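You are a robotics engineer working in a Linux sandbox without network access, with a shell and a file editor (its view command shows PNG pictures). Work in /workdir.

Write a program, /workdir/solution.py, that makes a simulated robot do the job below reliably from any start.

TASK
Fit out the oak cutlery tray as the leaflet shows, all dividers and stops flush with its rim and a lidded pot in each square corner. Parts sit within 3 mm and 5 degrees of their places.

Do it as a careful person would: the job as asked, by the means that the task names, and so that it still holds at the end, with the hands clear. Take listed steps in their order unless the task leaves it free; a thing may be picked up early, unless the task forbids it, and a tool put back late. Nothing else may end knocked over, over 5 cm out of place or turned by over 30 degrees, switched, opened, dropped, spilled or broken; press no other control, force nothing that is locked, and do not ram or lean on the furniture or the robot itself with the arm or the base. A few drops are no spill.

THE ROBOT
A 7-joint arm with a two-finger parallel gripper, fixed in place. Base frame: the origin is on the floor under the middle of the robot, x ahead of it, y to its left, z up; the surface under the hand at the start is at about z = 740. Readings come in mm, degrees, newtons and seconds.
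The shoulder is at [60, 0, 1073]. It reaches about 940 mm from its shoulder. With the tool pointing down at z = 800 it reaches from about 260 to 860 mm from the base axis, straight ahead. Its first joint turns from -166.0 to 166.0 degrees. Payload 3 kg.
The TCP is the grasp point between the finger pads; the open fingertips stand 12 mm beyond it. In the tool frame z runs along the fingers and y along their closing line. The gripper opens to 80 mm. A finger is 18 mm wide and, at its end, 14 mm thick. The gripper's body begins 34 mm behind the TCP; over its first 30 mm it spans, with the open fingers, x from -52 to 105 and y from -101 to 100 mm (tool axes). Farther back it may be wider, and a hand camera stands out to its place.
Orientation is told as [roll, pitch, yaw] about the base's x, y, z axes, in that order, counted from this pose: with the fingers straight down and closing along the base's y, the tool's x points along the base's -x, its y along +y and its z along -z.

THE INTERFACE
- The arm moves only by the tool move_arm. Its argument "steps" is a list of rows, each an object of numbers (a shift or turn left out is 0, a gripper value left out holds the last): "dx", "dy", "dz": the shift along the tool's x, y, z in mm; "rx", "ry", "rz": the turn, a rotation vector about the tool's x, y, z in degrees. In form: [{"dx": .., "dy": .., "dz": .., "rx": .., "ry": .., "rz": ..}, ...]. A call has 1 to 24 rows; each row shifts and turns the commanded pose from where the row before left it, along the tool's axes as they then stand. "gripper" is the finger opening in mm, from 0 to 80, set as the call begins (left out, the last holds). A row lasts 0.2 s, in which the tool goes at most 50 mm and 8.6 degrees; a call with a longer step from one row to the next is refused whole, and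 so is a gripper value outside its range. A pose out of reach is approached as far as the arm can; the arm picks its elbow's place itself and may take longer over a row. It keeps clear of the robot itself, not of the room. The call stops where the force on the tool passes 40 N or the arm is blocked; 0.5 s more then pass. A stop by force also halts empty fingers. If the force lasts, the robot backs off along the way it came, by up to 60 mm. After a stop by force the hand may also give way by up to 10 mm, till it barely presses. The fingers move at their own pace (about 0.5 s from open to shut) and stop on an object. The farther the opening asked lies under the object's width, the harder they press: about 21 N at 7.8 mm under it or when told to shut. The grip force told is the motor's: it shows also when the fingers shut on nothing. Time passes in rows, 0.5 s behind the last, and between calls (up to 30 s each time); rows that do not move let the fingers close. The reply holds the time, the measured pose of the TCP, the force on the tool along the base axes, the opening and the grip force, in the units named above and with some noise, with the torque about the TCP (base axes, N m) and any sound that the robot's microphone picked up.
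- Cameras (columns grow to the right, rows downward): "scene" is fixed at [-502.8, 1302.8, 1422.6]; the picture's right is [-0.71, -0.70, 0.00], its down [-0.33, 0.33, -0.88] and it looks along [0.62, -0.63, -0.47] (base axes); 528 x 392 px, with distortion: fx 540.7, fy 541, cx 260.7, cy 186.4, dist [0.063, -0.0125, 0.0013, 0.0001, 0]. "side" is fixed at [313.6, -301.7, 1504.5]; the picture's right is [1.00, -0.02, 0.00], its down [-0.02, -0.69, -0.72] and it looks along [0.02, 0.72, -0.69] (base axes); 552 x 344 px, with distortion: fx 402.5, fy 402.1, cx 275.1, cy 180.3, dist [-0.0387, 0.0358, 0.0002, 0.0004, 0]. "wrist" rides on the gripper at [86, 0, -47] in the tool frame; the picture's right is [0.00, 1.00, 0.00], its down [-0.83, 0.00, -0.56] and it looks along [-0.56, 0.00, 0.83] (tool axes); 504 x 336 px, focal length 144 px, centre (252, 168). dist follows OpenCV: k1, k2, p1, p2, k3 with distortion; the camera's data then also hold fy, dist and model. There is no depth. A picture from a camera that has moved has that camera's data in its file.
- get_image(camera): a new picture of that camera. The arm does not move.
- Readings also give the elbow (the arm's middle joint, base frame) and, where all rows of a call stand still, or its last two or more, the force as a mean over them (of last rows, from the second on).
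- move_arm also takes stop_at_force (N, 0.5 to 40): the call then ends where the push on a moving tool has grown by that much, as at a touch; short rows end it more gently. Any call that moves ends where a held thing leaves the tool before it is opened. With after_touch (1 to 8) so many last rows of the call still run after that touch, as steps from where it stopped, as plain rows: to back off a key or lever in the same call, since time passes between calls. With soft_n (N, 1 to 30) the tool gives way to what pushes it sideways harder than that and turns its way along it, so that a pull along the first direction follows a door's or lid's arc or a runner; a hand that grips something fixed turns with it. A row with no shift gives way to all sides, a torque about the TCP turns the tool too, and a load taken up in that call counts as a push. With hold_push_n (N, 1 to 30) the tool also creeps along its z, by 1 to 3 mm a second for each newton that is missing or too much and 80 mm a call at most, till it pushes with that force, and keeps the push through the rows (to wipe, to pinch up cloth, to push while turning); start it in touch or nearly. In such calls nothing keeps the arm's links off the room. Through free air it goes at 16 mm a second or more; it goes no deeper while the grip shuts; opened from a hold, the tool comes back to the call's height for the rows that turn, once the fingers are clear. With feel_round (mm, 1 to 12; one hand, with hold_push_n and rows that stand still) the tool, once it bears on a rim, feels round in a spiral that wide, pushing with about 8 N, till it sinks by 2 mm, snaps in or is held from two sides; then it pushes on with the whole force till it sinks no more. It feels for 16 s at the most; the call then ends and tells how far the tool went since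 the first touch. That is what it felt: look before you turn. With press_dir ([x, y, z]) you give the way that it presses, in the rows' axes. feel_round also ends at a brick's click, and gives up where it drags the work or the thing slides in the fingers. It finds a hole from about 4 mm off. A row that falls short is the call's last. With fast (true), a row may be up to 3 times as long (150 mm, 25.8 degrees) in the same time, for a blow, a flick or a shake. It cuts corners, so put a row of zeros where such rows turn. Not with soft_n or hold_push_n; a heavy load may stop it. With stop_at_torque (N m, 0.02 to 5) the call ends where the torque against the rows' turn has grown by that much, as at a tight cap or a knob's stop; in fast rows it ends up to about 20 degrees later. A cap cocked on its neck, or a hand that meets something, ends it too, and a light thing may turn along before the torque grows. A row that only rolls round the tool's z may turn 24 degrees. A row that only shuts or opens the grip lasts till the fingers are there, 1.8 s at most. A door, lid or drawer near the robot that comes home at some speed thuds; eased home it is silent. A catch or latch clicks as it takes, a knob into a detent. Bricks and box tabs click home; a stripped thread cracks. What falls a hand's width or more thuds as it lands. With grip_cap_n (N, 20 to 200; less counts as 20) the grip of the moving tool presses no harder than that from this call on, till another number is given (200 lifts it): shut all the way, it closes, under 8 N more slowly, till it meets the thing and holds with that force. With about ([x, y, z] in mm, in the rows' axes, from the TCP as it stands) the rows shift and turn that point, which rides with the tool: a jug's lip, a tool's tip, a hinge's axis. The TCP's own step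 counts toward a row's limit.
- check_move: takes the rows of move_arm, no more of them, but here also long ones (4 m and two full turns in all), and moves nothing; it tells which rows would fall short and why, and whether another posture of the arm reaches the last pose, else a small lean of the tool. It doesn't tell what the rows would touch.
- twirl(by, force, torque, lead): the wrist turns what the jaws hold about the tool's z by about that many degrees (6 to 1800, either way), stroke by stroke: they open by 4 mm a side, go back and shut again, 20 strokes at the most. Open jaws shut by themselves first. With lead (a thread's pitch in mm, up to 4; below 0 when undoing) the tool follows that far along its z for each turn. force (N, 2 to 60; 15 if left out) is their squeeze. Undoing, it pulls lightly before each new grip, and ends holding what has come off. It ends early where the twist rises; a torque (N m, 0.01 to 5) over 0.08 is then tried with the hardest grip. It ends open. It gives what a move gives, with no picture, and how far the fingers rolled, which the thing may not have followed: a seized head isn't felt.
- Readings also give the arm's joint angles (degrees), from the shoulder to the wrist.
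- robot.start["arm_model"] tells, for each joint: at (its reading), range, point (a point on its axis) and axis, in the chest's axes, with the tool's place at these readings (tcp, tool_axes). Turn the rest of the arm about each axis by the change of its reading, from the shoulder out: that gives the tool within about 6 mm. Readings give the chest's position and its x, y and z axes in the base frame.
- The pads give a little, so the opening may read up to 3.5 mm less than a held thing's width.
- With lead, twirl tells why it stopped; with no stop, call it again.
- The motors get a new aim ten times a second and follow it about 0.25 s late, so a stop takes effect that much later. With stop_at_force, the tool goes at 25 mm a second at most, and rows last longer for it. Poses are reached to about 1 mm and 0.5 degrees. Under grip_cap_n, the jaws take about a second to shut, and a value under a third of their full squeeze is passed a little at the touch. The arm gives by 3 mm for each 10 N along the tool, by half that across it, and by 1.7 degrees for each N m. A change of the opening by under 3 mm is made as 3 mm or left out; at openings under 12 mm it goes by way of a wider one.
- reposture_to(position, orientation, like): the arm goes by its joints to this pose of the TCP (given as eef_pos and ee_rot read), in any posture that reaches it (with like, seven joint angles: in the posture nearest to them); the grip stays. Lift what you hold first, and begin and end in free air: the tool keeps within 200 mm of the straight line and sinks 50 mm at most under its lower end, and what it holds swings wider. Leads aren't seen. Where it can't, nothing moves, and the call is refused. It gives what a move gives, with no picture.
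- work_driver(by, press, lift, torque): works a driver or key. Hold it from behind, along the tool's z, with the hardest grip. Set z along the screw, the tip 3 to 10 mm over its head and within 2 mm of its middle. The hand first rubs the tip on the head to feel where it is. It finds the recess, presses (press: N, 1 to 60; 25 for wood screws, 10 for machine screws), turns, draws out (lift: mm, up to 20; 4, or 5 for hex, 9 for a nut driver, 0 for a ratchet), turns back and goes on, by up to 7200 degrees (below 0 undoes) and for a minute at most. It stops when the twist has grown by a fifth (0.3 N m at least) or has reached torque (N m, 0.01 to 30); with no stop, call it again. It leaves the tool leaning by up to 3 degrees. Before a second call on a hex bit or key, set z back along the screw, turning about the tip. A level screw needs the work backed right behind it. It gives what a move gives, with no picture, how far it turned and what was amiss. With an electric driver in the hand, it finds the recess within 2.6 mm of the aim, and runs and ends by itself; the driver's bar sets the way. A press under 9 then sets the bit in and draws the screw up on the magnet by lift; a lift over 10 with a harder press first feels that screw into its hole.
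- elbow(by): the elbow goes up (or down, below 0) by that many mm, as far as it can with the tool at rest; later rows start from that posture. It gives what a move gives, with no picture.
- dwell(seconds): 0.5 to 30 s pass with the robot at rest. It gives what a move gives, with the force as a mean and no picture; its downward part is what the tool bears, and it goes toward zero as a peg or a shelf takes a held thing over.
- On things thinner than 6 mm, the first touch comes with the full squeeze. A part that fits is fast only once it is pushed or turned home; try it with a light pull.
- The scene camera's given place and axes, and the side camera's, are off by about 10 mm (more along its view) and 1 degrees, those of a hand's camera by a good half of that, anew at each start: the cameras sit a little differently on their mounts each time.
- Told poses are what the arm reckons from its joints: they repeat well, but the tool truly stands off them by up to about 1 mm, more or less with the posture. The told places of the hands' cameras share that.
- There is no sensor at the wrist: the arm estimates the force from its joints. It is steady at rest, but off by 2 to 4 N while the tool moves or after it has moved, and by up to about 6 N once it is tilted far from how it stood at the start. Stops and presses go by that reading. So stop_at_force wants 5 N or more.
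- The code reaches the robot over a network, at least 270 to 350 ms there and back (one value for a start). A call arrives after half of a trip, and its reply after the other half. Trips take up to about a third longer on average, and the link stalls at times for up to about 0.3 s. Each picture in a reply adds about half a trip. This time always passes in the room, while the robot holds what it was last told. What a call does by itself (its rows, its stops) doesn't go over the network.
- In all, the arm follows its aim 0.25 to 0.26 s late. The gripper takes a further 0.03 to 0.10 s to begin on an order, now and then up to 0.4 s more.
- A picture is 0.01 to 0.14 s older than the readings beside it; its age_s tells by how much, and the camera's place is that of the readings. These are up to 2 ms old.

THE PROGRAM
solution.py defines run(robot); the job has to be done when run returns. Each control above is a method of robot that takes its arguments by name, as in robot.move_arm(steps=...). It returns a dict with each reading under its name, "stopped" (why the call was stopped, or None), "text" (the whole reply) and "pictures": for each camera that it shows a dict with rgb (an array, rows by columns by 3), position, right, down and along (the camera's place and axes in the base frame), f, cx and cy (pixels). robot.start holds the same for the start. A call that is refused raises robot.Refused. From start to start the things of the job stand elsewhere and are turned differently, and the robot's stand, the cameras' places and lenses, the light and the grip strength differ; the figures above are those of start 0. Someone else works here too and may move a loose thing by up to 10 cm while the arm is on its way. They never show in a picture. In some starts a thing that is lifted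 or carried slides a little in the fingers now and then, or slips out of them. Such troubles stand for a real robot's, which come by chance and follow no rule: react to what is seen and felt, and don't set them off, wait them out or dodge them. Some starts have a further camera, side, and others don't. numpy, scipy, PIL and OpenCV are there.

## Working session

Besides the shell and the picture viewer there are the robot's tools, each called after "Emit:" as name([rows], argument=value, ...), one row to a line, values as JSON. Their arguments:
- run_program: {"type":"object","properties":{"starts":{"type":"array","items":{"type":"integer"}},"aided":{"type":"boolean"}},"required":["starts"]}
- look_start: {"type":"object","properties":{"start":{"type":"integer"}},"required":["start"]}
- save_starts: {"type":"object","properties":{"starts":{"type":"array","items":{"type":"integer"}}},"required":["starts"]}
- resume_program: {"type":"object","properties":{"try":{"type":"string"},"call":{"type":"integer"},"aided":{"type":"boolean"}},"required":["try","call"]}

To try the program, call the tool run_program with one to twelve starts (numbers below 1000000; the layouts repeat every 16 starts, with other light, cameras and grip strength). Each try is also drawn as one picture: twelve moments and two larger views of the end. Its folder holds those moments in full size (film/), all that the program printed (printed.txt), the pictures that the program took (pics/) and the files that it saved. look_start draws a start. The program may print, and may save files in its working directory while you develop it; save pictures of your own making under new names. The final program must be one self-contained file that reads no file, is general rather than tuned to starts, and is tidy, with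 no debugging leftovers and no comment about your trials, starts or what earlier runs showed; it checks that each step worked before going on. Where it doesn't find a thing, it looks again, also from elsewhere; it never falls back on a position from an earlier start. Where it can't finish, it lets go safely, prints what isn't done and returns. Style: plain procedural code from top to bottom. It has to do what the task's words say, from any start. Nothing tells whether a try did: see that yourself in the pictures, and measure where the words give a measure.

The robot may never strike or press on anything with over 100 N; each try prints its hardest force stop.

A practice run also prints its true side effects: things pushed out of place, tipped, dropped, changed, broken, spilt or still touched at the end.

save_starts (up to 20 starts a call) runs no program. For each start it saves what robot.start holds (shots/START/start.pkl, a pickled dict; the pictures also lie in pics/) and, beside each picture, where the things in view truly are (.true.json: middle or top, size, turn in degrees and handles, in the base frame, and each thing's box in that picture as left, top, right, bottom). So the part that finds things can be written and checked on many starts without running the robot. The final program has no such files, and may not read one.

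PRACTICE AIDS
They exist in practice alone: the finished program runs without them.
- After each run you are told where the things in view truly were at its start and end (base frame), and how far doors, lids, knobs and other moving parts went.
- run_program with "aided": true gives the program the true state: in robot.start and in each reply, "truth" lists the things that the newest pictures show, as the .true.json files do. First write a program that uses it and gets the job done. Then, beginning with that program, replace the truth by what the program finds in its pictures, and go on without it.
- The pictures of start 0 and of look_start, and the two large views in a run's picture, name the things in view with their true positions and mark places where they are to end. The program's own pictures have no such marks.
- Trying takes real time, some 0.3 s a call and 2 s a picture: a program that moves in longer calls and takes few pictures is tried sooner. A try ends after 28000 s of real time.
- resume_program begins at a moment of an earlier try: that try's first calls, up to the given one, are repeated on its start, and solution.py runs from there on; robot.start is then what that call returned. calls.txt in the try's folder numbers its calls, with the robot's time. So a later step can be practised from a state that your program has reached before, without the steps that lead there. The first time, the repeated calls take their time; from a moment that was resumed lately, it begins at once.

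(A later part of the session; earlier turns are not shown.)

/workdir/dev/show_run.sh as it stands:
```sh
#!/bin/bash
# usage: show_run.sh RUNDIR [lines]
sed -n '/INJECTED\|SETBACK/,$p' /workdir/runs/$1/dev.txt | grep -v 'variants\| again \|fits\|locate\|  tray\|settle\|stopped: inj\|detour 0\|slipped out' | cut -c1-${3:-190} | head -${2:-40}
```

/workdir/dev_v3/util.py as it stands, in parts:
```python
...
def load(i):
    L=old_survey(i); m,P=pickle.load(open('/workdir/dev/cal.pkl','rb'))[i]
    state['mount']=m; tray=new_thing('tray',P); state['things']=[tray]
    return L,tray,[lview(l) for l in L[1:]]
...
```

```bash
cd /workdir/dev; for s in 33 37; do echo == $s; ./show_run.sh 019_start$s 42 215; done
```

```text
== 33
169s c88 found True [668.05 -175.40 744.07 0.12 0.15 179.97] up 1.00 [cross divider [-0.08 0.36 -0.07] 0.00 0]
169s c88 plan cross 112 [0 3 4 6 7 7 8 9]
185s c92 pre-grasp cross 28 0.48 [0.30 0.36 0.27 -0.05 -0.00 -0.07]
190s c94 gripped 7.90 [0.43 0.01 0.26 -0.05 -0.07 0.00]
191s c97 INJECTED DROP cross [672.00 -132.10 846.70]
222s c111 found True [674.47 -146.26 762.70 -12.43 121.51 -120.83] up -0.01 [cross divider [0.09 -0.20 -0.57] 12.00 90]
222s c111 plan cross 17 []
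222s c111    detour 34 23 62.06 [79.00 -1.00 22.00 -90.00 -0.00 -0.00] 44.00 [149.75 -146.69 164.52 -119.98 -18.47 -120.67] 0.33 30.40 87.50 [-47.35 30.25 143.04 24.19]
238s c115 pre-grasp cross 33 0.52 [0.01 -0.18 0.65 0.01 0.06 0.06]
243s c117 gripped 43.60 [-0.97 0.34 0.01 0.02 -0.17 -0.21]
268s c130 set down [-0.13 -0.49 0.17 -0.02 -0.19 0.26] [-0.70 3.30 6.50]
271s c132 plan cross 670 [7 10 12 14 14 15 16 16]
305s c158 pre-grasp cross 37 0.26 [0.03 -3.43 -3.05 -2.48 -0.84 -0.02]
305s c158 SETBACK cross it is no longer where it was
361s c188 elbow [130.80 -18.40 -136.30 126.00 -18.90 42.10 96.60] 0.10
368s c192 elbow [119.60 -14.60 -129.40 132.20 -17.80 39.70 12.50] 0.10
376s c196 elbow [139.20 -16.10 -151.70 125.10 -11.60 41.30 -85.30] 0.10
383s c200 elbow [138.40 -22.30 -146.80 117.90 -17.10 44.50 -163.80] 0.10
385s c202 found True [603.25 -70.07 778.73 -23.17 99.82 -143.67] up 0.33 [cross divider [-0.71 0.14 0.09] -168.00 70]
385s c202 plan cross 30 []
385s c202    detour 64 23 53.88 [52.00 -1.00 22.00 -90.00 -0.00 -0.00] 44.00 [149.75 -146.69 164.52 -119.98 -18.47 -120.67] 21.84 26.59 87.50 [-46.60 29.17 141.10 22.68]
400s c205 elbow [138.10 -24.10 -142.50 128.70 -51.30 48.80 20.80] 21.87
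402s c207 pre-grasp cross 46 0.58 [0.08 -0.01 -0.15 0.81 -0.16 0.18]
407s c209 gripped 43.60 [0.23 0.80 -0.38 0.08 -0.13 -0.11]
433s c223 set down [0.24 -0.33 -0.38 -0.24 0.01 -0.09] [-0.80 3.20 3.70]
436s c225 plan cross 664 [14 14 16 16 17 17 18 18]
449s c234 elbow [62.90 -1.10 -72.10 104.80 -6.60 87.70 -23.70] 13.30
461s c244 elbow [42.40 2.30 -71.70 104.20 20.00 94.00 44.50] 25.81
472s c253 pre-grasp cross 50 0.27 [-0.22 0.01 0.34 -1.44 -0.81 -0.08]
472s c253 SETBACK cross it is no longer where it was
485s c261 elbow [26.40 15.40 -65.80 96.70 35.50 110.10 36.10] 38.83
532s c284 elbow [131.80 -15.00 -138.30 129.20 -15.50 40.50 94.40] 0.00
534s c285 drift [0.05 -0.03 -1.60 -0.00 -0.00 -0.03]
539s c288 elbow [116.10 -12.20 -126.80 135.10 -15.50 38.60 11.10] 0.20
547s c292 elbow [117.00 -18.80 -130.40 127.50 -21.70 42.30 -78.30] 0.28
554s c296 elbow [133.50 -20.90 -143.00 120.90 -18.00 43.50 -163.00] 0.10
556s c298 found True [587.34 -75.57 780.59 65.27 17.24 5.18] up 0.38 [cross divider [-0.53 0.93 -0.01] 13.00 68]
556s c298 plan cross 40 []
556s c298    detour 92 23 57.59 [9.16 9.31 22.00 -15.70 119.27 -119.27] 44.00 [68.00 -141.00 164.52 -1.96 89.98 -1.96] 22.73 27.04 77.50 [-52.07 3.83 128.44 3.05]
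571s c301 elbow [136.20 -24.90 -142.70 130.50 -69.60 35.30 31.80] 22.69
572s c303 pre-grasp cross 59 0.53 [-0.32 0.18 -0.34 0.26 0.04 0.00]
577s c305 gripped 43.60 [0.30 -0.13 -0.17 0.02 0.38 0.09]
== 37
142s c77 INJECTED DROP cross [418.20 468.10 845.10]
173s c91 found True [460.52 445.40 765.39 53.28 -129.47 -73.88] up -0.51 [cross divider [-0.20 -0.87 -0.19] 45.00 122]
173s c91 plan cross 0 []
173s c91    slides 48 93 52 [36 49 51 51 51 51]
173s c91 slide [482.27 493.59 770.87 166.12 -69.30 0.00] [82.97 -34.86 -0.00]
191s c93 stopped: stopped in row 15: the force on the tool changed by as much  [-0.50 -2.00 3.20] [482.40 494.30 776.40]
191s c93    pressing [-0.42 -0.59 -5.53 -0.20 0.00 -0.09] [-0.50 -2.00 3.20]
196s c94    slid [-0.72 0.34 1.27 -0.30 -0.10 -0.09] [0.00 -2.40 1.40]
226s c109 found True [529.70 412.80 743.76 -60.95 -25.90 40.71] up 0.43 [cross divider [-0.42 -0.63 -0.18] 46.00 64]
226s c109 plan cross 0 []
226s c109    slides 48 49 329 [32 32 32 33 33 33]
226s c109 slide [515.42 426.63 769.61 110.62 -141.99 -0.00] [7.17 -6.97 0.00]
246s c112 stopped: stopped in row 14: the force on the tool changed by as much  [-0.80 -2.60 1.80] [514.70 426.30 777.70]
246s c112    pressing [0.50 0.62 -8.09 0.10 0.30 -0.16] [-0.80 -2.60 1.80]
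248s c113    slid [0.33 0.64 -2.89 0.10 0.30 -0.16] [-0.20 -0.60 1.00]
275s c127 found True [535.59 407.99 744.15 -84.24 -36.05 36.24] up 0.01 [cross divider [0.32 -0.19 -0.30] 46.00 90]
275s c127 plan cross 8 []
275s c127    detour 16 23 82.17 [118.00 -9.50 22.00 0.00 127.28 127.28] 44.00 [182.00 -121.95 164.52 45.09 -82.19 48.63] 0.40 3.09 87.50 [-408.72 99.37 81.69 150.13]
291s c131 pre-grasp cross 36 0.50 [-0.16 -0.16 0.24 -0.00 0.32 -0.06]
296s c133 gripped 43.00 [0.74 -0.13 -0.63 -0.20 0.00 -0.12]
324s c147 set down [0.18 0.02 0.82 -0.14 0.07 -0.14] [-2.70 1.90 0.00]
327s c149 plan cross 724 [8 11 12 14 15 16 16 17]
361s c175 pre-grasp cross 40 0.20 [-0.23 1.34 4.09 1.76 -0.07 -0.09]
361s c175 SETBACK cross it is no longer where it was
417s c215 found True [330.46 431.23 788.02 68.42 -74.14 -53.20] up -0.10 [cross divider [0.26 -0.57 -1.79] 96.00 92]
417s c215 plan cross 61 []
417s c215    detour 134 23 43.27 [-16.78 0.83 22.00 89.44 -11.77 -11.77] 44.00 [190.05 -130.00 164.52 21.63 -88.39 25.46] 6.75 36.01 77.50 [-98.85 14.41 119.48 10.03]
432s c219 pre-grasp cross 45 0.50 [0.07 -0.58 0.24 -1.48 -0.06 0.48]
437s c221 gripped 43.40 [-1.10 0.10 0.44 0.22 -0.12 0.16]
460s c234 set down [-0.03 0.37 -0.27 0.22 0.11 -0.41] [-0.50 1.00 3.00]
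463s c236 plan cross 630 [6 9 10 12 13 13 13 15]
495s c261 pre-grasp cross 49 0.15 [-0.15 -3.27 3.01 0.85 -0.54 0.18]
495s c261 SETBACK cross it is no longer where it was
559s c300 stopped: stopped in row 21: the held thing left the tool; the command [-1.00 -0.50 1.20] [364.00 463.50 1067.10]
559s c300 SETBACK cross the arm was stopped on its way
621s c326 found True [434.34 415.58 783.39 83.23 -36.80 -60.15] up 0.08 [cross divider [-0.04 -0.15 -1.08] 117.00 86]
621s c326 plan cross 54 []
621s c326    detour 124 23 45.52 [17.00 1.00 22.00 90.00 -0.00 -0.00] 44.00 [186.56 -125.44 164.52 33.40 -85.88 37.11] 14.56 71.30 87.50 [-93.50 28.62 130.71 18.62]
634s c329 pre-grasp cross 62 0.52 [0.46 -0.05 -0.01 -0.02 -0.01 -0.06]
639s c331 gripped 43.30 [-0.17 0.51 -0.73 0.15 -0.18 -0.02]
666s c345 set down [0.45 -0.21 -0.29 0.05 -0.19 0.14] [-0.60 2.30 5.10]
669s c347 plan cross 700 [7 10 10 12 13 14 14 15]
```

```bash
cd /workdir/dev; for s in 20 34 38; do echo == $s; ./show_run.sh 019_start$s 200 170 | grep -v 'pre-grasp\|gripped\|plan cross 0\|set down\|drift\|detour [0-9]* [0-9]* [0-9-]' | head -36; done
```

```text
== 20
144s c77 INJECTED DROP cross [450.40 -567.90 848.80]
176s c91 found True [429.75 -638.19 744.77 88.81 -19.61 -19.33] up -0.01 [cross divider [-0.52 0.16 -0.63] -25.00 90]
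176s c91    slides 14 2 24 [60 60]
176s c91 make room pot
193s c94 SETBACK cross it is no longer where it was
220s c107 found True [319.85 -704.31 740.17 -0.46 -0.39 155.68] up 1.00 [walnut pot [0.34 0.41 -0.17] 156.00 0]
220s c107    slides 14 10 27 [60 60 60 60 60 60]
220s c107 make room pot
263s c126    slides 14 10 180 [24 26 26 26 43 43]
263s c126 slide [420.52 -658.16 760.63 121.38 132.91 0.00] [-19.98 0.81 0.00]
273s c128 stopped: stopped in row 17: the force on the tool changed by as much  [-0.40 0.20 1.30] [420.80 -658.60 760.20]
273s c128    pressing [-0.47 0.23 0.43 0.10 0.20 -0.31] [-0.40 0.20 1.30]
275s c129    slid [-0.68 1.40 0.53 -0.10 -0.00 0.09] [0.60 -0.80 6.30]
301s c143 found True [411.31 -638.98 744.16 88.78 -19.86 -19.54] up -0.01 [cross divider [0.02 -0.09 -0.01] -25.00 90]
301s c143 plan cross 4 []
301s c143    detour 12 23 inf
301s c143    slides 14 15 189 [26 27 32 35 37 37]
301s c143 make room pot
356s c165 plan cross 4 []
356s c165    detour 12 23 inf
356s c165    slides 14 38 290 [23 23 24 24 24 24]
356s c165    detour 456 240 inf
356s c165 slide [401.98 -658.91 760.01 61.71 169.09 0.00] [-18.81 -6.81 0.00]
370s c167 stopped: stopped in row 16: the force on the tool changed by as much  [-0.20 1.20 1.80] [400.60 -658.10 760.30]
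370s c167    pressing [1.57 -0.27 -0.29 -0.30 -0.00 0.20] [-0.20 1.20 1.80]
373s c168    slid [0.80 0.52 -0.09 -0.20 -0.20 0.10] [3.00 0.20 5.30]
400s c182 found True [395.02 -646.88 743.79 88.38 -21.56 -21.26] up -0.00 [cross divider [0.07 0.43 0.32] -27.00 90]
400s c182 plan cross 1 []
400s c182    detour 4 23 inf
400s c182    slides 14 32 303 [23 23 23 23 23 23]
400s c182    detour 446 216 inf
400s c182    detour 234 216 inf
400s c182 slide [384.93 -666.43 759.68 42.47 174.92 0.00] [-7.64 -6.46 0.00]
423s c185 stopped: stopped in row 16: the force on the tool changed by as much  [-0.40 -0.20 0.80] [385.00 -666.60 760.40]
423s c185    pressing [-0.14 -0.12 -0.72 -0.00 0.20 0.11] [-0.40 -0.20 0.80]
425s c186    slid [-0.63 0.98 -0.42 0.00 0.00 0.01] [1.50 2.50 6.00]
== 34
140s c77 INJECTED DROP cross [498.10 464.30 845.90]
170s c91 found True [504.92 429.71 743.07 -40.95 -17.01 42.70] up 0.73 [cross divider [-0.26 0.63 -1.09] 45.00 43]
170s c91    slides 200 96 40 [7 7 9 11 12 14]
170s c91 slide [494.26 440.37 776.92 166.25 -68.99 0.00] [64.64 -26.87 0.00]
192s c93 stopped: stopped in row 15: the force on the tool changed by as much  [-0.60 0.50 -2.40] [494.60 440.00 781.30]
192s c93    pressing [0.50 0.02 -4.38 0.10 0.00 0.02] [-0.60 0.50 -2.40]
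196s c94 stopped: stopped in row 13: the force on the tool changed by as much  [0.00 0.90 -0.80] [532.30 424.70 752.50]
196s c94    slid [-26.71 10.92 24.42 0.00 0.00 0.12] [0.00 0.90 -0.80]
224s c109 found True [505.38 429.75 743.03 24.14 -58.41 -124.30] up 0.64 [cross divider [-0.41 0.27 -1.08] 45.00 52]
224s c109    slides 48 86 31 [51 51 51 52 52 52]
224s c109 make room lid
268s c129    slides 48 86 31 [51 51 51 52 52 52]
268s c129 make room pot
303s c148    slides 48 86 31 [28 50 51 51 51 51]
303s c148 slide [493.41 441.73 774.28 166.30 -68.87 0.00] [92.39 -38.25 -0.00]
314s c150 stopped: stopped in row 16: the force on the tool changed by as much  [-0.40 0.40 -2.00] [494.00 442.50 775.70]
314s c150    pressing [-0.13 -0.96 -1.42 -0.10 0.20 0.11] [-0.40 0.40 -2.00]
318s c151 stopped: stopped in row 15: the force on the tool changed by as much  [-1.60 0.90 -1.00] [539.00 424.70 752.30]
318s c151    slid [-48.11 18.08 21.98 0.00 0.00 -0.29] [-1.60 0.90 -1.00]
347s c166 found False [503.78 428.63 740.44 11.76 -30.16 -132.35] up 0.90 [cross divider [-5.24 9.53 -12.31] 45.00 77]
417s c192 found False [506.44 431.07 740.49 -30.23 -12.58 43.72] up 0.85 [cross divider [-6.20 5.72 -11.17] 45.00 77]
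487s c218 found False [505.57 430.80 740.26 -28.06 -11.85 43.84] up 0.87 [cross divider [-5.82 6.54 -11.37] 45.00 77]
558s c244 found False [126.17 1184.09 791.69 8.98 -51.64 -102.45] up 0.70 [cross divider [376.95 -750.05 -59.19] 45.00 77]
558s c244 SETBACK cross it is nowhere to be seen
594s c258 found False [504.30 429.33 740.15 11.59 -29.13 -132.58] up 0.91 [cross divider [-5.91 9.08 -12.14] 45.00 77]
664s c284 found False [519.15 443.58 741.07 -29.74 -12.62 43.72] up 0.85 [cross divider [-18.96 -6.65 -11.82] 45.00 77]
734s c310 found False [504.91 429.81 740.08 15.69 -37.78 -130.79] up 0.85 [cross divider [-4.61 6.88 -10.68] 45.00 77]
805s c336 found False [119.45 1230.11 762.01 -36.10 48.06 -120.29] up 0.66 [cross divider [357.95 -777.37 -28.54] 45.00 77]
805s c336 SETBACK cross it is nowhere to be seen
842s c350 found False [504.42 429.86 740.21 -23.42 -9.51 44.24] up 0.91 [cross divider [-5.98 8.61 -12.20] 45.00 77]
912s c376 found False [503.90 428.29 740.32 -29.89 -12.51 43.57] up 0.85 [cross divider [-3.74 8.57 -11.05] 45.00 77]
983s c402 found True [507.17 431.72 740.98 -31.37 -12.91 43.57] up 0.84 [cross divider [-6.71 4.76 -11.41] 45.00 77]
983s c402    slides 200 2 70 [22 60]
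983s c402 slide [498.71 440.24 778.74 166.20 -69.11 0.00] [3.85 9.23 0.00]
1000s c404    pressing [-0.33 -0.04 14.84 0.20 -0.00 -0.36] [-0.40 1.00 -1.50]
1002s c405    slid [0.64 -0.13 18.44 0.10 -0.00 -0.36] [-2.70 -2.80 9.90]
== 38
168s c88 found True [671.90 -74.63 743.94 -0.19 -0.07 0.09] up 1.00 [cross divider [0.13 0.56 0.06] 0.00 0]
168s c88 plan cross 176 [0 2 3 4 5 5 6 7]
191s c97 INJECTED DROP cross [667.80 -38.10 847.30]
221s c111 found True [679.54 -86.71 768.48 125.78 0.21 0.25] up -0.58 [cross divider [-0.64 0.56 -0.62] 0.00 126]
221s c111    slides 48 82 257 [49 49 49 49 49 49]
221s c111 slide [679.64 -104.56 772.55 68.53 166.44 0.00] [-9.25 3.79 0.00]
244s c114 stopped: stopped in row 14: the force on the tool changed by as much  [0.20 -0.50 0.40] [680.30 -104.80 779.20]
244s c114    pressing [-0.64 0.29 -6.65 -0.20 0.00 -0.16] [0.20 -0.50 0.40]
245s c115    slid [-1.87 0.27 -5.25 -0.30 -0.30 -0.16] [2.00 -1.50 5.20]
270s c129 found True [677.17 -94.81 761.86 0.09 151.23 -97.20] up -0.42 [cross divider [-0.23 -0.18 -0.73] 0.00 115]
270s c129    slides 48 92 211 [49 49 49 49 49 49]
270s c129 slide [627.88 -114.88 768.93 23.61 -178.45 -0.00] [9.23 3.84 0.00]
291s c132 stopped: stopped in row 13: the force on the tool changed by as much  [0.20 0.20 -0.70] [628.00 -115.00 776.80]
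291s c132    pressing [-0.08 -0.15 -7.87 -0.10 0.10 -0.03] [0.20 0.20 -0.70]
292s c133 stopped: stopped in row 3: the force on the tool changed by as much a [-1.60 -2.10 1.00] [630.00 -114.50 776.90]
292s c133    slid [7.77 -1.49 -7.97 -0.10 0.20 -0.03] [-1.60 -2.10 1.00]
318s c147 found True [679.85 -94.86 761.87 0.37 150.88 -97.60] up -0.41 [cross divider [0.10 -0.07 -0.85] 0.00 115]
318s c147    slides 48 108 210 [48 49 49 49 49 49]
318s c147 slide [630.55 -114.90 768.90 23.44 -178.47 -0.00] [-0.01 -10.00 0.00]
339s c150 stopped: stopped in row 14: the force on the tool changed by as much  [0.50 0.20 -0.10] [630.90 -115.20 776.80]
339s c150    pressing [-0.26 -0.38 -7.90 -0.00 -0.20 -0.03] [0.50 0.20 -0.10]
340s c151    slid [0.37 -0.42 -3.50 -0.00 -0.20 -0.03] [0.90 0.10 -1.00]
367s c165 found True [680.95 -95.09 762.49 -0.24 -151.17 97.63] up -0.41 [cross divider [0.10 0.15 -1.44] 0.00 115]
367s c165    slides 48 93 204 [48 49 49 49 49 49]
367s c165 slide [631.55 -115.01 769.79 23.26 -178.49 -0.00] [-0.03 -10.00 0.00]
388s c168 stopped: stopped in row 14: the force on the tool changed by as much  [1.30 0.90 -1.20] [631.50 -115.10 776.40]
388s c168    pressing [0.07 -0.07 -6.61 -0.10 -0.10 -0.25] [1.30 0.90 -1.20]
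389s c169 stopped: stopped in row 2: the force on the tool passed its limit at  [0.30 -1.70 0.40] [631.70 -115.30 777.10]
389s c169    slid [-2.66 9.35 -7.31 -0.10 -0.30 -0.25] [0.30 -1.70 0.40]
415s c183 found True [681.98 -96.30 761.68 113.46 -0.79 -0.17] up -0.40 [cross divider [0.21 -0.52 -0.92] -1.00 114]
415s c183    slides 48 19 208 [49 49 49 49 49 50]
415s c183 slide [632.45 -115.93 769.07 22.51 -178.59 -0.00] [9.20 -3.93 0.00]
434s c186 stopped: stopped in row 13: the force on the tool changed by as much  [0.50 -1.40 -0.80] [632.90 -116.00 777.00]
434s c186    pressing [-0.42 -0.18 -7.93 0.00 0.20 -0.14] [0.50 -1.40 -0.80]
436s c187 stopped: stopped in row 3: the force on the tool changed by as much a [-0.70 0.40 3.20] [639.20 -119.00 775.60]
436s c187    slid [2.15 1.44 -6.53 -0.30 0.30 -0.33] [-0.70 0.40 3.20]
```

```bash
cd /workdir/dev; cat > tr.py <<'EOF'
import sys,pickle,numpy as np
np.set_printoptions(suppress=True,linewidth=200,precision=1)
run,a,b,pat=sys.argv[1],int(sys.argv[2]),int(sys.argv[3]),sys.argv[4]
start,calls=pickle.load(open(f'/workdir/runs/{run}/calls.pkl','rb'))
for k in range(a-1,b):
    n,kw,r=calls[k]
    if n=='get_image': continue
    T=[t for t in r.get('truth') or [] if pat in t['name']]
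    print(k+1,n,len(kw.get('steps',[])),np.array(r['eef_pos']),np.array(r['ee_rot']),r['gripper_width'],np.array(r['ft_force']),np.array(r['joint angles']).round().astype(int),[(t['centre'],t['yaw'],t['tilt']) for t in T], [l for l in r['text'].split('\n') if 'heard' in l.lower()],(r['stopped'] or '')[:40])
EOF
python3 tr.py 019_start33 128 136 cross; python3 tr.py 019_start33 221 226 cross;  python3 tr.py 019_start37 145 151 cross; python3 tr.py 019_start37 232 238 cross; python3 - <<'EOF'
import pickle
start,calls=pickle.load(open('/workdir/runs/019_start37/calls.pkl','rb'))
print([t for t in calls[146][2]['truth'] if 'cross' in t['name'] or 'tray' in t['name']])
EOF
```

```text
129 move_arm 5 [ 519.1 -120.4  994.5] [ 179.6   87.7 -165. ] 43.6 [-1.   2.3  5.8] [ 27  57 -41  80 -18 134 -47] [([514.0, -121.0, 916.0], -164.0, 90)] [] 
130 move_arm 5 [ 519.  -120.5  982.6] [ 178.3   87.7 -166.4] 43.6 [-0.7  3.3  6.5] [ 26  58 -41  80 -17 133 -46] [([514.0, -121.0, 904.0], -165.0, 90)] [] 
131 move_arm 3 [ 519.  -120.5  982.5] [-172.5   87.4 -157.2] 51.5 [-0.6  3.2  5.5] [ 26  58 -41  79 -18 133 -46] [([530.0, -116.0, 902.0], -164.0, 90)] [] 
132 move_arm 4 [ 567.3 -107.   980.5] [-172.1   87.4 -156.7] 51.5 [-0.6  2.9  5. ] [ 21  68 -39  58 -18 143 -50] [([554.0, -110.0, 892.0], -165.0, 90)] [] 
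133 move_arm 7 [ 534.  -100.2 1285.1] [-172.2   87.5 -156.9] 22.4 [-2.   2.7  5.2] [ 28  45 -45  62 -54 154 -82] [([608.0, -90.0, 786.0], -168.0, 70)] [] 
134 move_arm 1 [ 521.   -97.8 1283.6] [-171.9   87.3 -156.5] 22.4 [-2.3  1.7  6.2] [ 30  41 -45  67 -52 153 -78] [([608.0, -90.0, 786.0], -168.0, 70)] [] 
135 move_arm 2 [ 537.3 -100.7 1238.9] [-0.2 79.8 15.2] 22.4 [-1.7  1.9  4.5] [ 26  43 -44  60 -34 150 -64] [([608.0, -90.0, 786.0], -168.0, 70)] [] 
136 move_arm 2 [ 565.4 -106.7 1192.9] [-0.6 66.4 14.8] 22.4 [-1.8  3.1  3.1] [ 23  44 -44  56 -17 144 -52] [([608.0, -90.0, 786.0], -168.0, 70)] [] 
222 move_arm 5 [ 517.6 -120.2  968.8] [ 179.9   87.6 -164.7] 43.6 [-2.3  2.5  5.1] [ 33  65 -50  80 -12 131 -52] [([514.0, -121.0, 917.0], 20.0, 90)] [] 
223 move_arm 4 [ 517.8 -120.2  956.7] [ 179.7   87.6 -164.9] 43.6 [-0.8  3.2  3.7] [ 32  66 -50  80 -11 130 -51] [([514.0, -121.0, 905.0], 20.0, 90)] [] 
224 move_arm 3 [ 517.8 -120.1  956.8] [ 179.8   87.6 -164.8] 56.4 [-0.7  3.3  4.5] [ 32  66 -50  80 -11 130 -51] [([532.0, -112.0, 902.0], 23.0, 88)] [] 
225 move_arm 4 [ 565.4 -107.2  954.7] [ 179.2   87.7 -165.2] 56.4 [-0.7  2.8  6.6] [ 25  74 -48  59 -11 140 -54] [([554.0, -111.0, 891.0], 15.0, 90)] [] 
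226 move_arm 8 [ 533.1 -100.  1285. ] [ 178.    87.9 -166.4] 22.4 [-2.5  3.   6.4] [ 34  49 -58  63 -48 149 -86] [([593.0, -94.0, 789.0], 13.0, 68)] [] 
146 move_arm 5 [ 308.4  343.6 1034.2] [  9.4 -87.5  95.4] 43.0 [-2.1  2.1 -0.5] [  49  -13  -21  160   98   77 -148] [([306.0, 349.0, 916.0], 97.0, 90)] [] 
147 move_arm 5 [ 308.   343.9 1022.5] [  9.4 -87.5  95.5] 43.0 [-2.7  1.9  0. ] [  49  -10  -22  160   98   78 -150] [([306.0, 349.0, 905.0], 97.0, 90)] [] 
148 move_arm 3 [ 308.1  343.9 1022.5] [  9.5 -87.5  95.4] 56.0 [-2.7  2.   0.6] [  49  -10  -22  160   98   78 -150] [([309.0, 428.0, 784.0], 96.0, 92)] [] 
149 move_arm 4 [ 320.8  295.6 1024.4] [ 10.  -87.5  94.9] 56.0 [-2.5  0.   0.8] [  44  -13  -26  161   89   81 -149] [([309.0, 428.0, 784.0], 96.0, 92)] [] 
150 move_arm 6 [ 321.9  295.5 1267.4] [  9.6 -87.4  95.2] 22.0 [-1.4  2.2  0.1] [  41  -43  -17  151   82   72 -109] [([309.0, 428.0, 784.0], 96.0, 92)] [] 
151 move_arm 1 [ 321.9  295.7 1266.6] [  9.5 -87.5  95.3] 22.0 [-1.6  2.1  0.2] [  42  -43  -17  151   82   72 -109] [([309.0, 428.0, 784.0], 96.0, 92)] [] 
233 move_arm 5 [307.9 349.4 898.5] [-0.2 77.3 75.7] 43.4 [-0.2  1.   2.6] [ 79  44 -19  94  -9 118 -19] [([308.0, 348.0, 916.0], -112.0, 90)] [] 
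234 move_arm 5 [307.9 349.9 887.2] [-0.2 77.2 75.8] 43.4 [-0.5  1.   3. ] [ 78  46 -19  94  -8 117 -19] [([308.0, 349.0, 905.0], -113.0, 90)] [] 
235 move_arm 3 [308.  349.8 887.4] [-1.1 77.5 74.8] 56.4 [-0.7  0.9  3.9] [ 78  46 -19  94  -8 117 -19] [([310.0, 360.0, 903.0], -103.0, 90)] [] 
236 move_arm 4 [319.3 396.9 898.2] [-1.  77.5 74.9] 56.4 [1.  0.6 2.4] [ 77  52 -18  79  -8 125 -20] [([316.0, 382.0, 896.0], -104.0, 90)] [] 
237 move_arm 8 [ 317.6  394.6 1234.6] [-1.1 77.5 74.7] 43.3 [1.6 0.3 2.6] [ 77  37 -17  57 -31 160 -42] [([314.0, 379.0, 1226.0], -104.0, 90)] [] 
238 move_arm 1 [ 317.6  394.9 1234.1] [-1.1 77.5 74.8] 43.3 [1.6 0.5 2.6] [ 77  37 -17  57 -31 160 -42] [([314.0, 379.0, 1226.0], -104.0, 90)] [] 
[{'name': 'cross divider', 'centre': [306.0, 349.0, 905.0], 'size': [329.0, 8.0, 44.0], 'yaw': 97.0, 'tilt': 90, 'foot_top_z': [740.0, 1069.0]}, {'name': 'oak cutlery tray', 'centre': [286.0, 569.0, 765.0], 'size': [342.0, 282.0, 50.0], 'yaw': -45.0, 'tilt': 0, 'foot_top_z': [740.0, 790.0]}]
```

```bash
cd /workdir/dev; grep -n 'stopped\|short\|unwound' ../runs/019_start33/dev.txt | cut -c1-200 | tail; grep -n 'passed' ../runs/019_start33/calls.txt | head -3;  ./show_run.sh 019_start33 200 170 | tail -28
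```

```text
1:0s c0 stopped:  [0.00 0.00 0.00] [418.70 -254.90 1095.10]
17:144s c75 stopped: stopped in row 3: the held thing left the tool; the commande [0.20 1.10 0.40] [658.40 -175.90 826.90]
27:196s c98 stopped: injected drop [-0.10 0.40 -0.70] [671.90 -132.10 846.50]
85:609s c322 stopped: stopped in row 8: the force on the tool passed its limit at  [-0.60 2.70 5.70] [522.60 -35.50 1176.20]
86:609s c322 SETBACK cross the arm was stopped on its way
173:961s c503 short [163.50 -58.40 -92.00 76.70 -59.00 95.00 70.10] [-98.39 -54.77 5.18 -0.19 -0.26 -35.21]
174:967s c505 unwound [13.70 -30.20 15.90 132.30 8.20 77.20 -37.30]
175:967s c505 SETBACK cross the arm fell short
838s c454 drift [0.19 -0.14 1.50 0.00 0.30 -0.05]
844s c457 elbow [161.70 -56.00 -162.40 52.10 -15.20 73.70 5.40] 0.10
852s c461 elbow [152.30 -54.40 -152.90 57.80 -22.90 72.30 -84.60] 0.10
860s c465 elbow [151.60 -51.60 -151.00 63.70 -23.80 70.00 -166.70] 0.14
861s c467 found False [918.59 -154.23 905.87 61.03 76.43 -57.42] up -0.04 [cross divider [-695.82 127.58 -815.01] -12.00 90]
879s c470 elbow [137.90 -22.60 -155.50 83.60 -9.50 75.60 92.20] 0.20
886s c474 elbow [105.10 -11.70 -130.30 102.00 -9.50 70.70 6.60] 0.20
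894s c478 elbow [122.60 -26.50 -151.50 78.80 -12.40 77.80 -89.70] 0.20
895s c479 drift [0.24 0.00 -1.52 0.00 -0.20 0.06]
901s c482 elbow [139.90 -42.50 -160.10 51.40 -13.20 87.80 -170.80] 0.20
921s c487 elbow [157.60 -44.60 -155.30 52.70 -17.30 85.70 88.70] 0.20
928s c491 elbow [150.90 -46.80 -146.20 51.70 -23.80 87.00 8.80] 0.22
936s c495 elbow [147.10 -46.70 -143.60 52.80 -25.80 87.00 -82.80] 0.14
944s c499 elbow [158.80 -42.80 -163.50 53.90 -11.10 84.50 -171.20] 0.14
945s c501 found False [901.22 -146.81 909.17 64.71 69.15 -60.00] up 0.02 [cross divider [-676.44 120.57 -819.57] -12.00 90]
961s c503 short [163.50 -58.40 -92.00 76.70 -59.00 95.00 70.10] [-98.39 -54.77 5.18 -0.19 -0.26 -35.21]
967s c505 unwound [13.70 -30.20 15.90 132.30 8.20 77.20 -37.30]
967s c505 SETBACK cross the arm fell short
1030s c531 found False [530.78 73.78 757.64 21.01 16.38 88.83] up 0.91 [cross divider [-311.66 -120.70 -687.74] -12.00 90]
1048s c534 drift [0.10 0.55 -1.80 0.20 -0.20 -0.11]
1103s c557 found True [913.74 686.02 782.23 -156.17 0.14 0.27] up -0.91 [cross divider [-685.67 -742.91 -672.10] -12.00 90]
1103s c557 plan cross 0 []
1103s c557    slides 0 0 0 []
1103s c557 SETBACK cross the hand can't get at it
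1103s c557 plan cross 0 []
1103s c557    slides 0 0 0 []
1103s c557 SETBACK cross the hand can't get at it
1112s c558 END [cross]
```

```bash
cd /workdir/dev; wc -l *.py; cat z_dev.py; cat build.py
```

```text
   193 a_geometry.py
   170 b_edges.py
    53 ba0.py
    36 ba1.py
    17 bench.py
     6 build.py
   235 c_find.py
    26 cache.py
    13 calls.py
    28 cases.py
   201 d_arm.py
    91 e_survey.py
     8 ed.py
   258 f_again.py
   247 g_plan.py
   322 h_task.py
    28 head.py
    41 head2.py
     7 ik.py
     9 show.py
    17 t.py
    15 t2.py
     9 t3.py
    24 t4.py
    24 tab.py
     9 tr.py
    95 util.py
    79 vis.py
    56 z_dev.py
    10 zoom.py
  2327 total


import pickle, os, sys, copy
np.set_printoptions(suppress=True, linewidth=220, precision=2)
DROP = {"cross": 1.0}
JOBS = JOBS[:1]
TRIES = 12
def fmt(a):
    if isinstance(a, (float, np.floating)): return f"{a:.2f}"
    if isinstance(a, (list, tuple)): return "[" + " ".join(fmt(x) for x in a) + "]"
    if isinstance(a, np.ndarray) and a.ndim == 1: return "[" + " ".join(f"{x:.2f}" for x in a) + "]"
    return str(a)
def log(*a):
    with open("dev.txt", "a") as f: f.write(f"{state.get('reply', {}).get('time', 0):.0f}s c{state.get('calls', 0)} " + " ".join(fmt(x) for x in a) + "\n")
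def snapshot(part, views):
    keys = ("mount", "table colour", "things", "tray", "site", "camera to tool", "palettes", "least support")
    return copy.deepcopy(({k: state[k] for k in keys}, part, [v["n"] for v in views]))
def versus_truth(robot, part):
    name = {"cross": "cross", "stop": "stop", "pot": "walnut pot", "lid": "lid"}.get(part["kind"], "divider")
    c = carry(placed(part), bounds(part["kind"]).mean(0))
    for _, _, r in robot.calls[::-1][:12]:
        T = [t for t in r.get("truth") or [] if name in t["name"]]
        if T:
            t = min(T, key=lambda t: norm(np.array(t["centre"]) - c))
            return [t["name"], np.array(t["centre"]) - c, t["yaw"], t["tilt"]]
class Recorder:
    def __init__(self, robot):
        self.robot, self.start, self.Refused, self.calls, self.views = robot, robot.start, robot.Refused, [], 0
        self.random = np.random.default_rng(int(robot.start["pictures"]["wrist"]["rgb"].sum()))
        self.countdown = None
    def count(self): return self.views
    def raw(self, name, **kw):
        r = getattr(self.robot, name)(**kw)
        self.calls.append((name, kw, r)); state["calls"] = state.get("calls", 0) + 1
        self.views += name == "get_image"
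        if "sound" in r and r["sound"]: log("SOUND", r["sound"])
        return r
    def __getattr__(self, name):
        def call(**kw):
            if name == "move_arm" and DROP and held() and "gripper" not in kw and "stop_at_force" not in kw:
                part = held()[0]
                if "doom" not in part:
                    part["doom"] = int(self.random.integers(4, 45 if part["kind"] != "cross" else 25)) if self.random.random() < DROP.get(part["kind"], 0) else 10 ** 6
                rows = kw["steps"]
                if part["doom"] < len(rows):
                    k = part["doom"]; part["doom"] = 10 ** 6
                    if k: self.raw(name, steps=rows[:k])
                    r = self.raw(name, steps=rows[k:k + 2], gripper=part["grip"]["width"] + 5)
                    log("INJECTED DROP", part["kind"], r["eef_pos"])
                    return {**self.raw(name, steps=[{}] * 3, gripper=0), "stopped": "injected drop"}
                part["doom"] -= len(rows)
            return self.raw(name, **kw)
        return call
    def save(self):
        pickle.dump((self.start, self.calls), open("calls.pkl", "wb"))
        pickle.dump(state.get("snapshots", []), open("snapshots.pkl", "wb"))
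import glob,sys,re
src=''.join(open(f).read() for f in sorted(glob.glob('/workdir/dev/[a-h]_*.py')))
if 'final' in sys.argv: src=''.join(l for l in src.splitlines(True) if not l.rstrip().endswith('#D'))
else: src+=open('/workdir/dev/z_dev.py').read()
open('/workdir/solution.py','w').write(src)
print(len(src.splitlines()),'lines')
```

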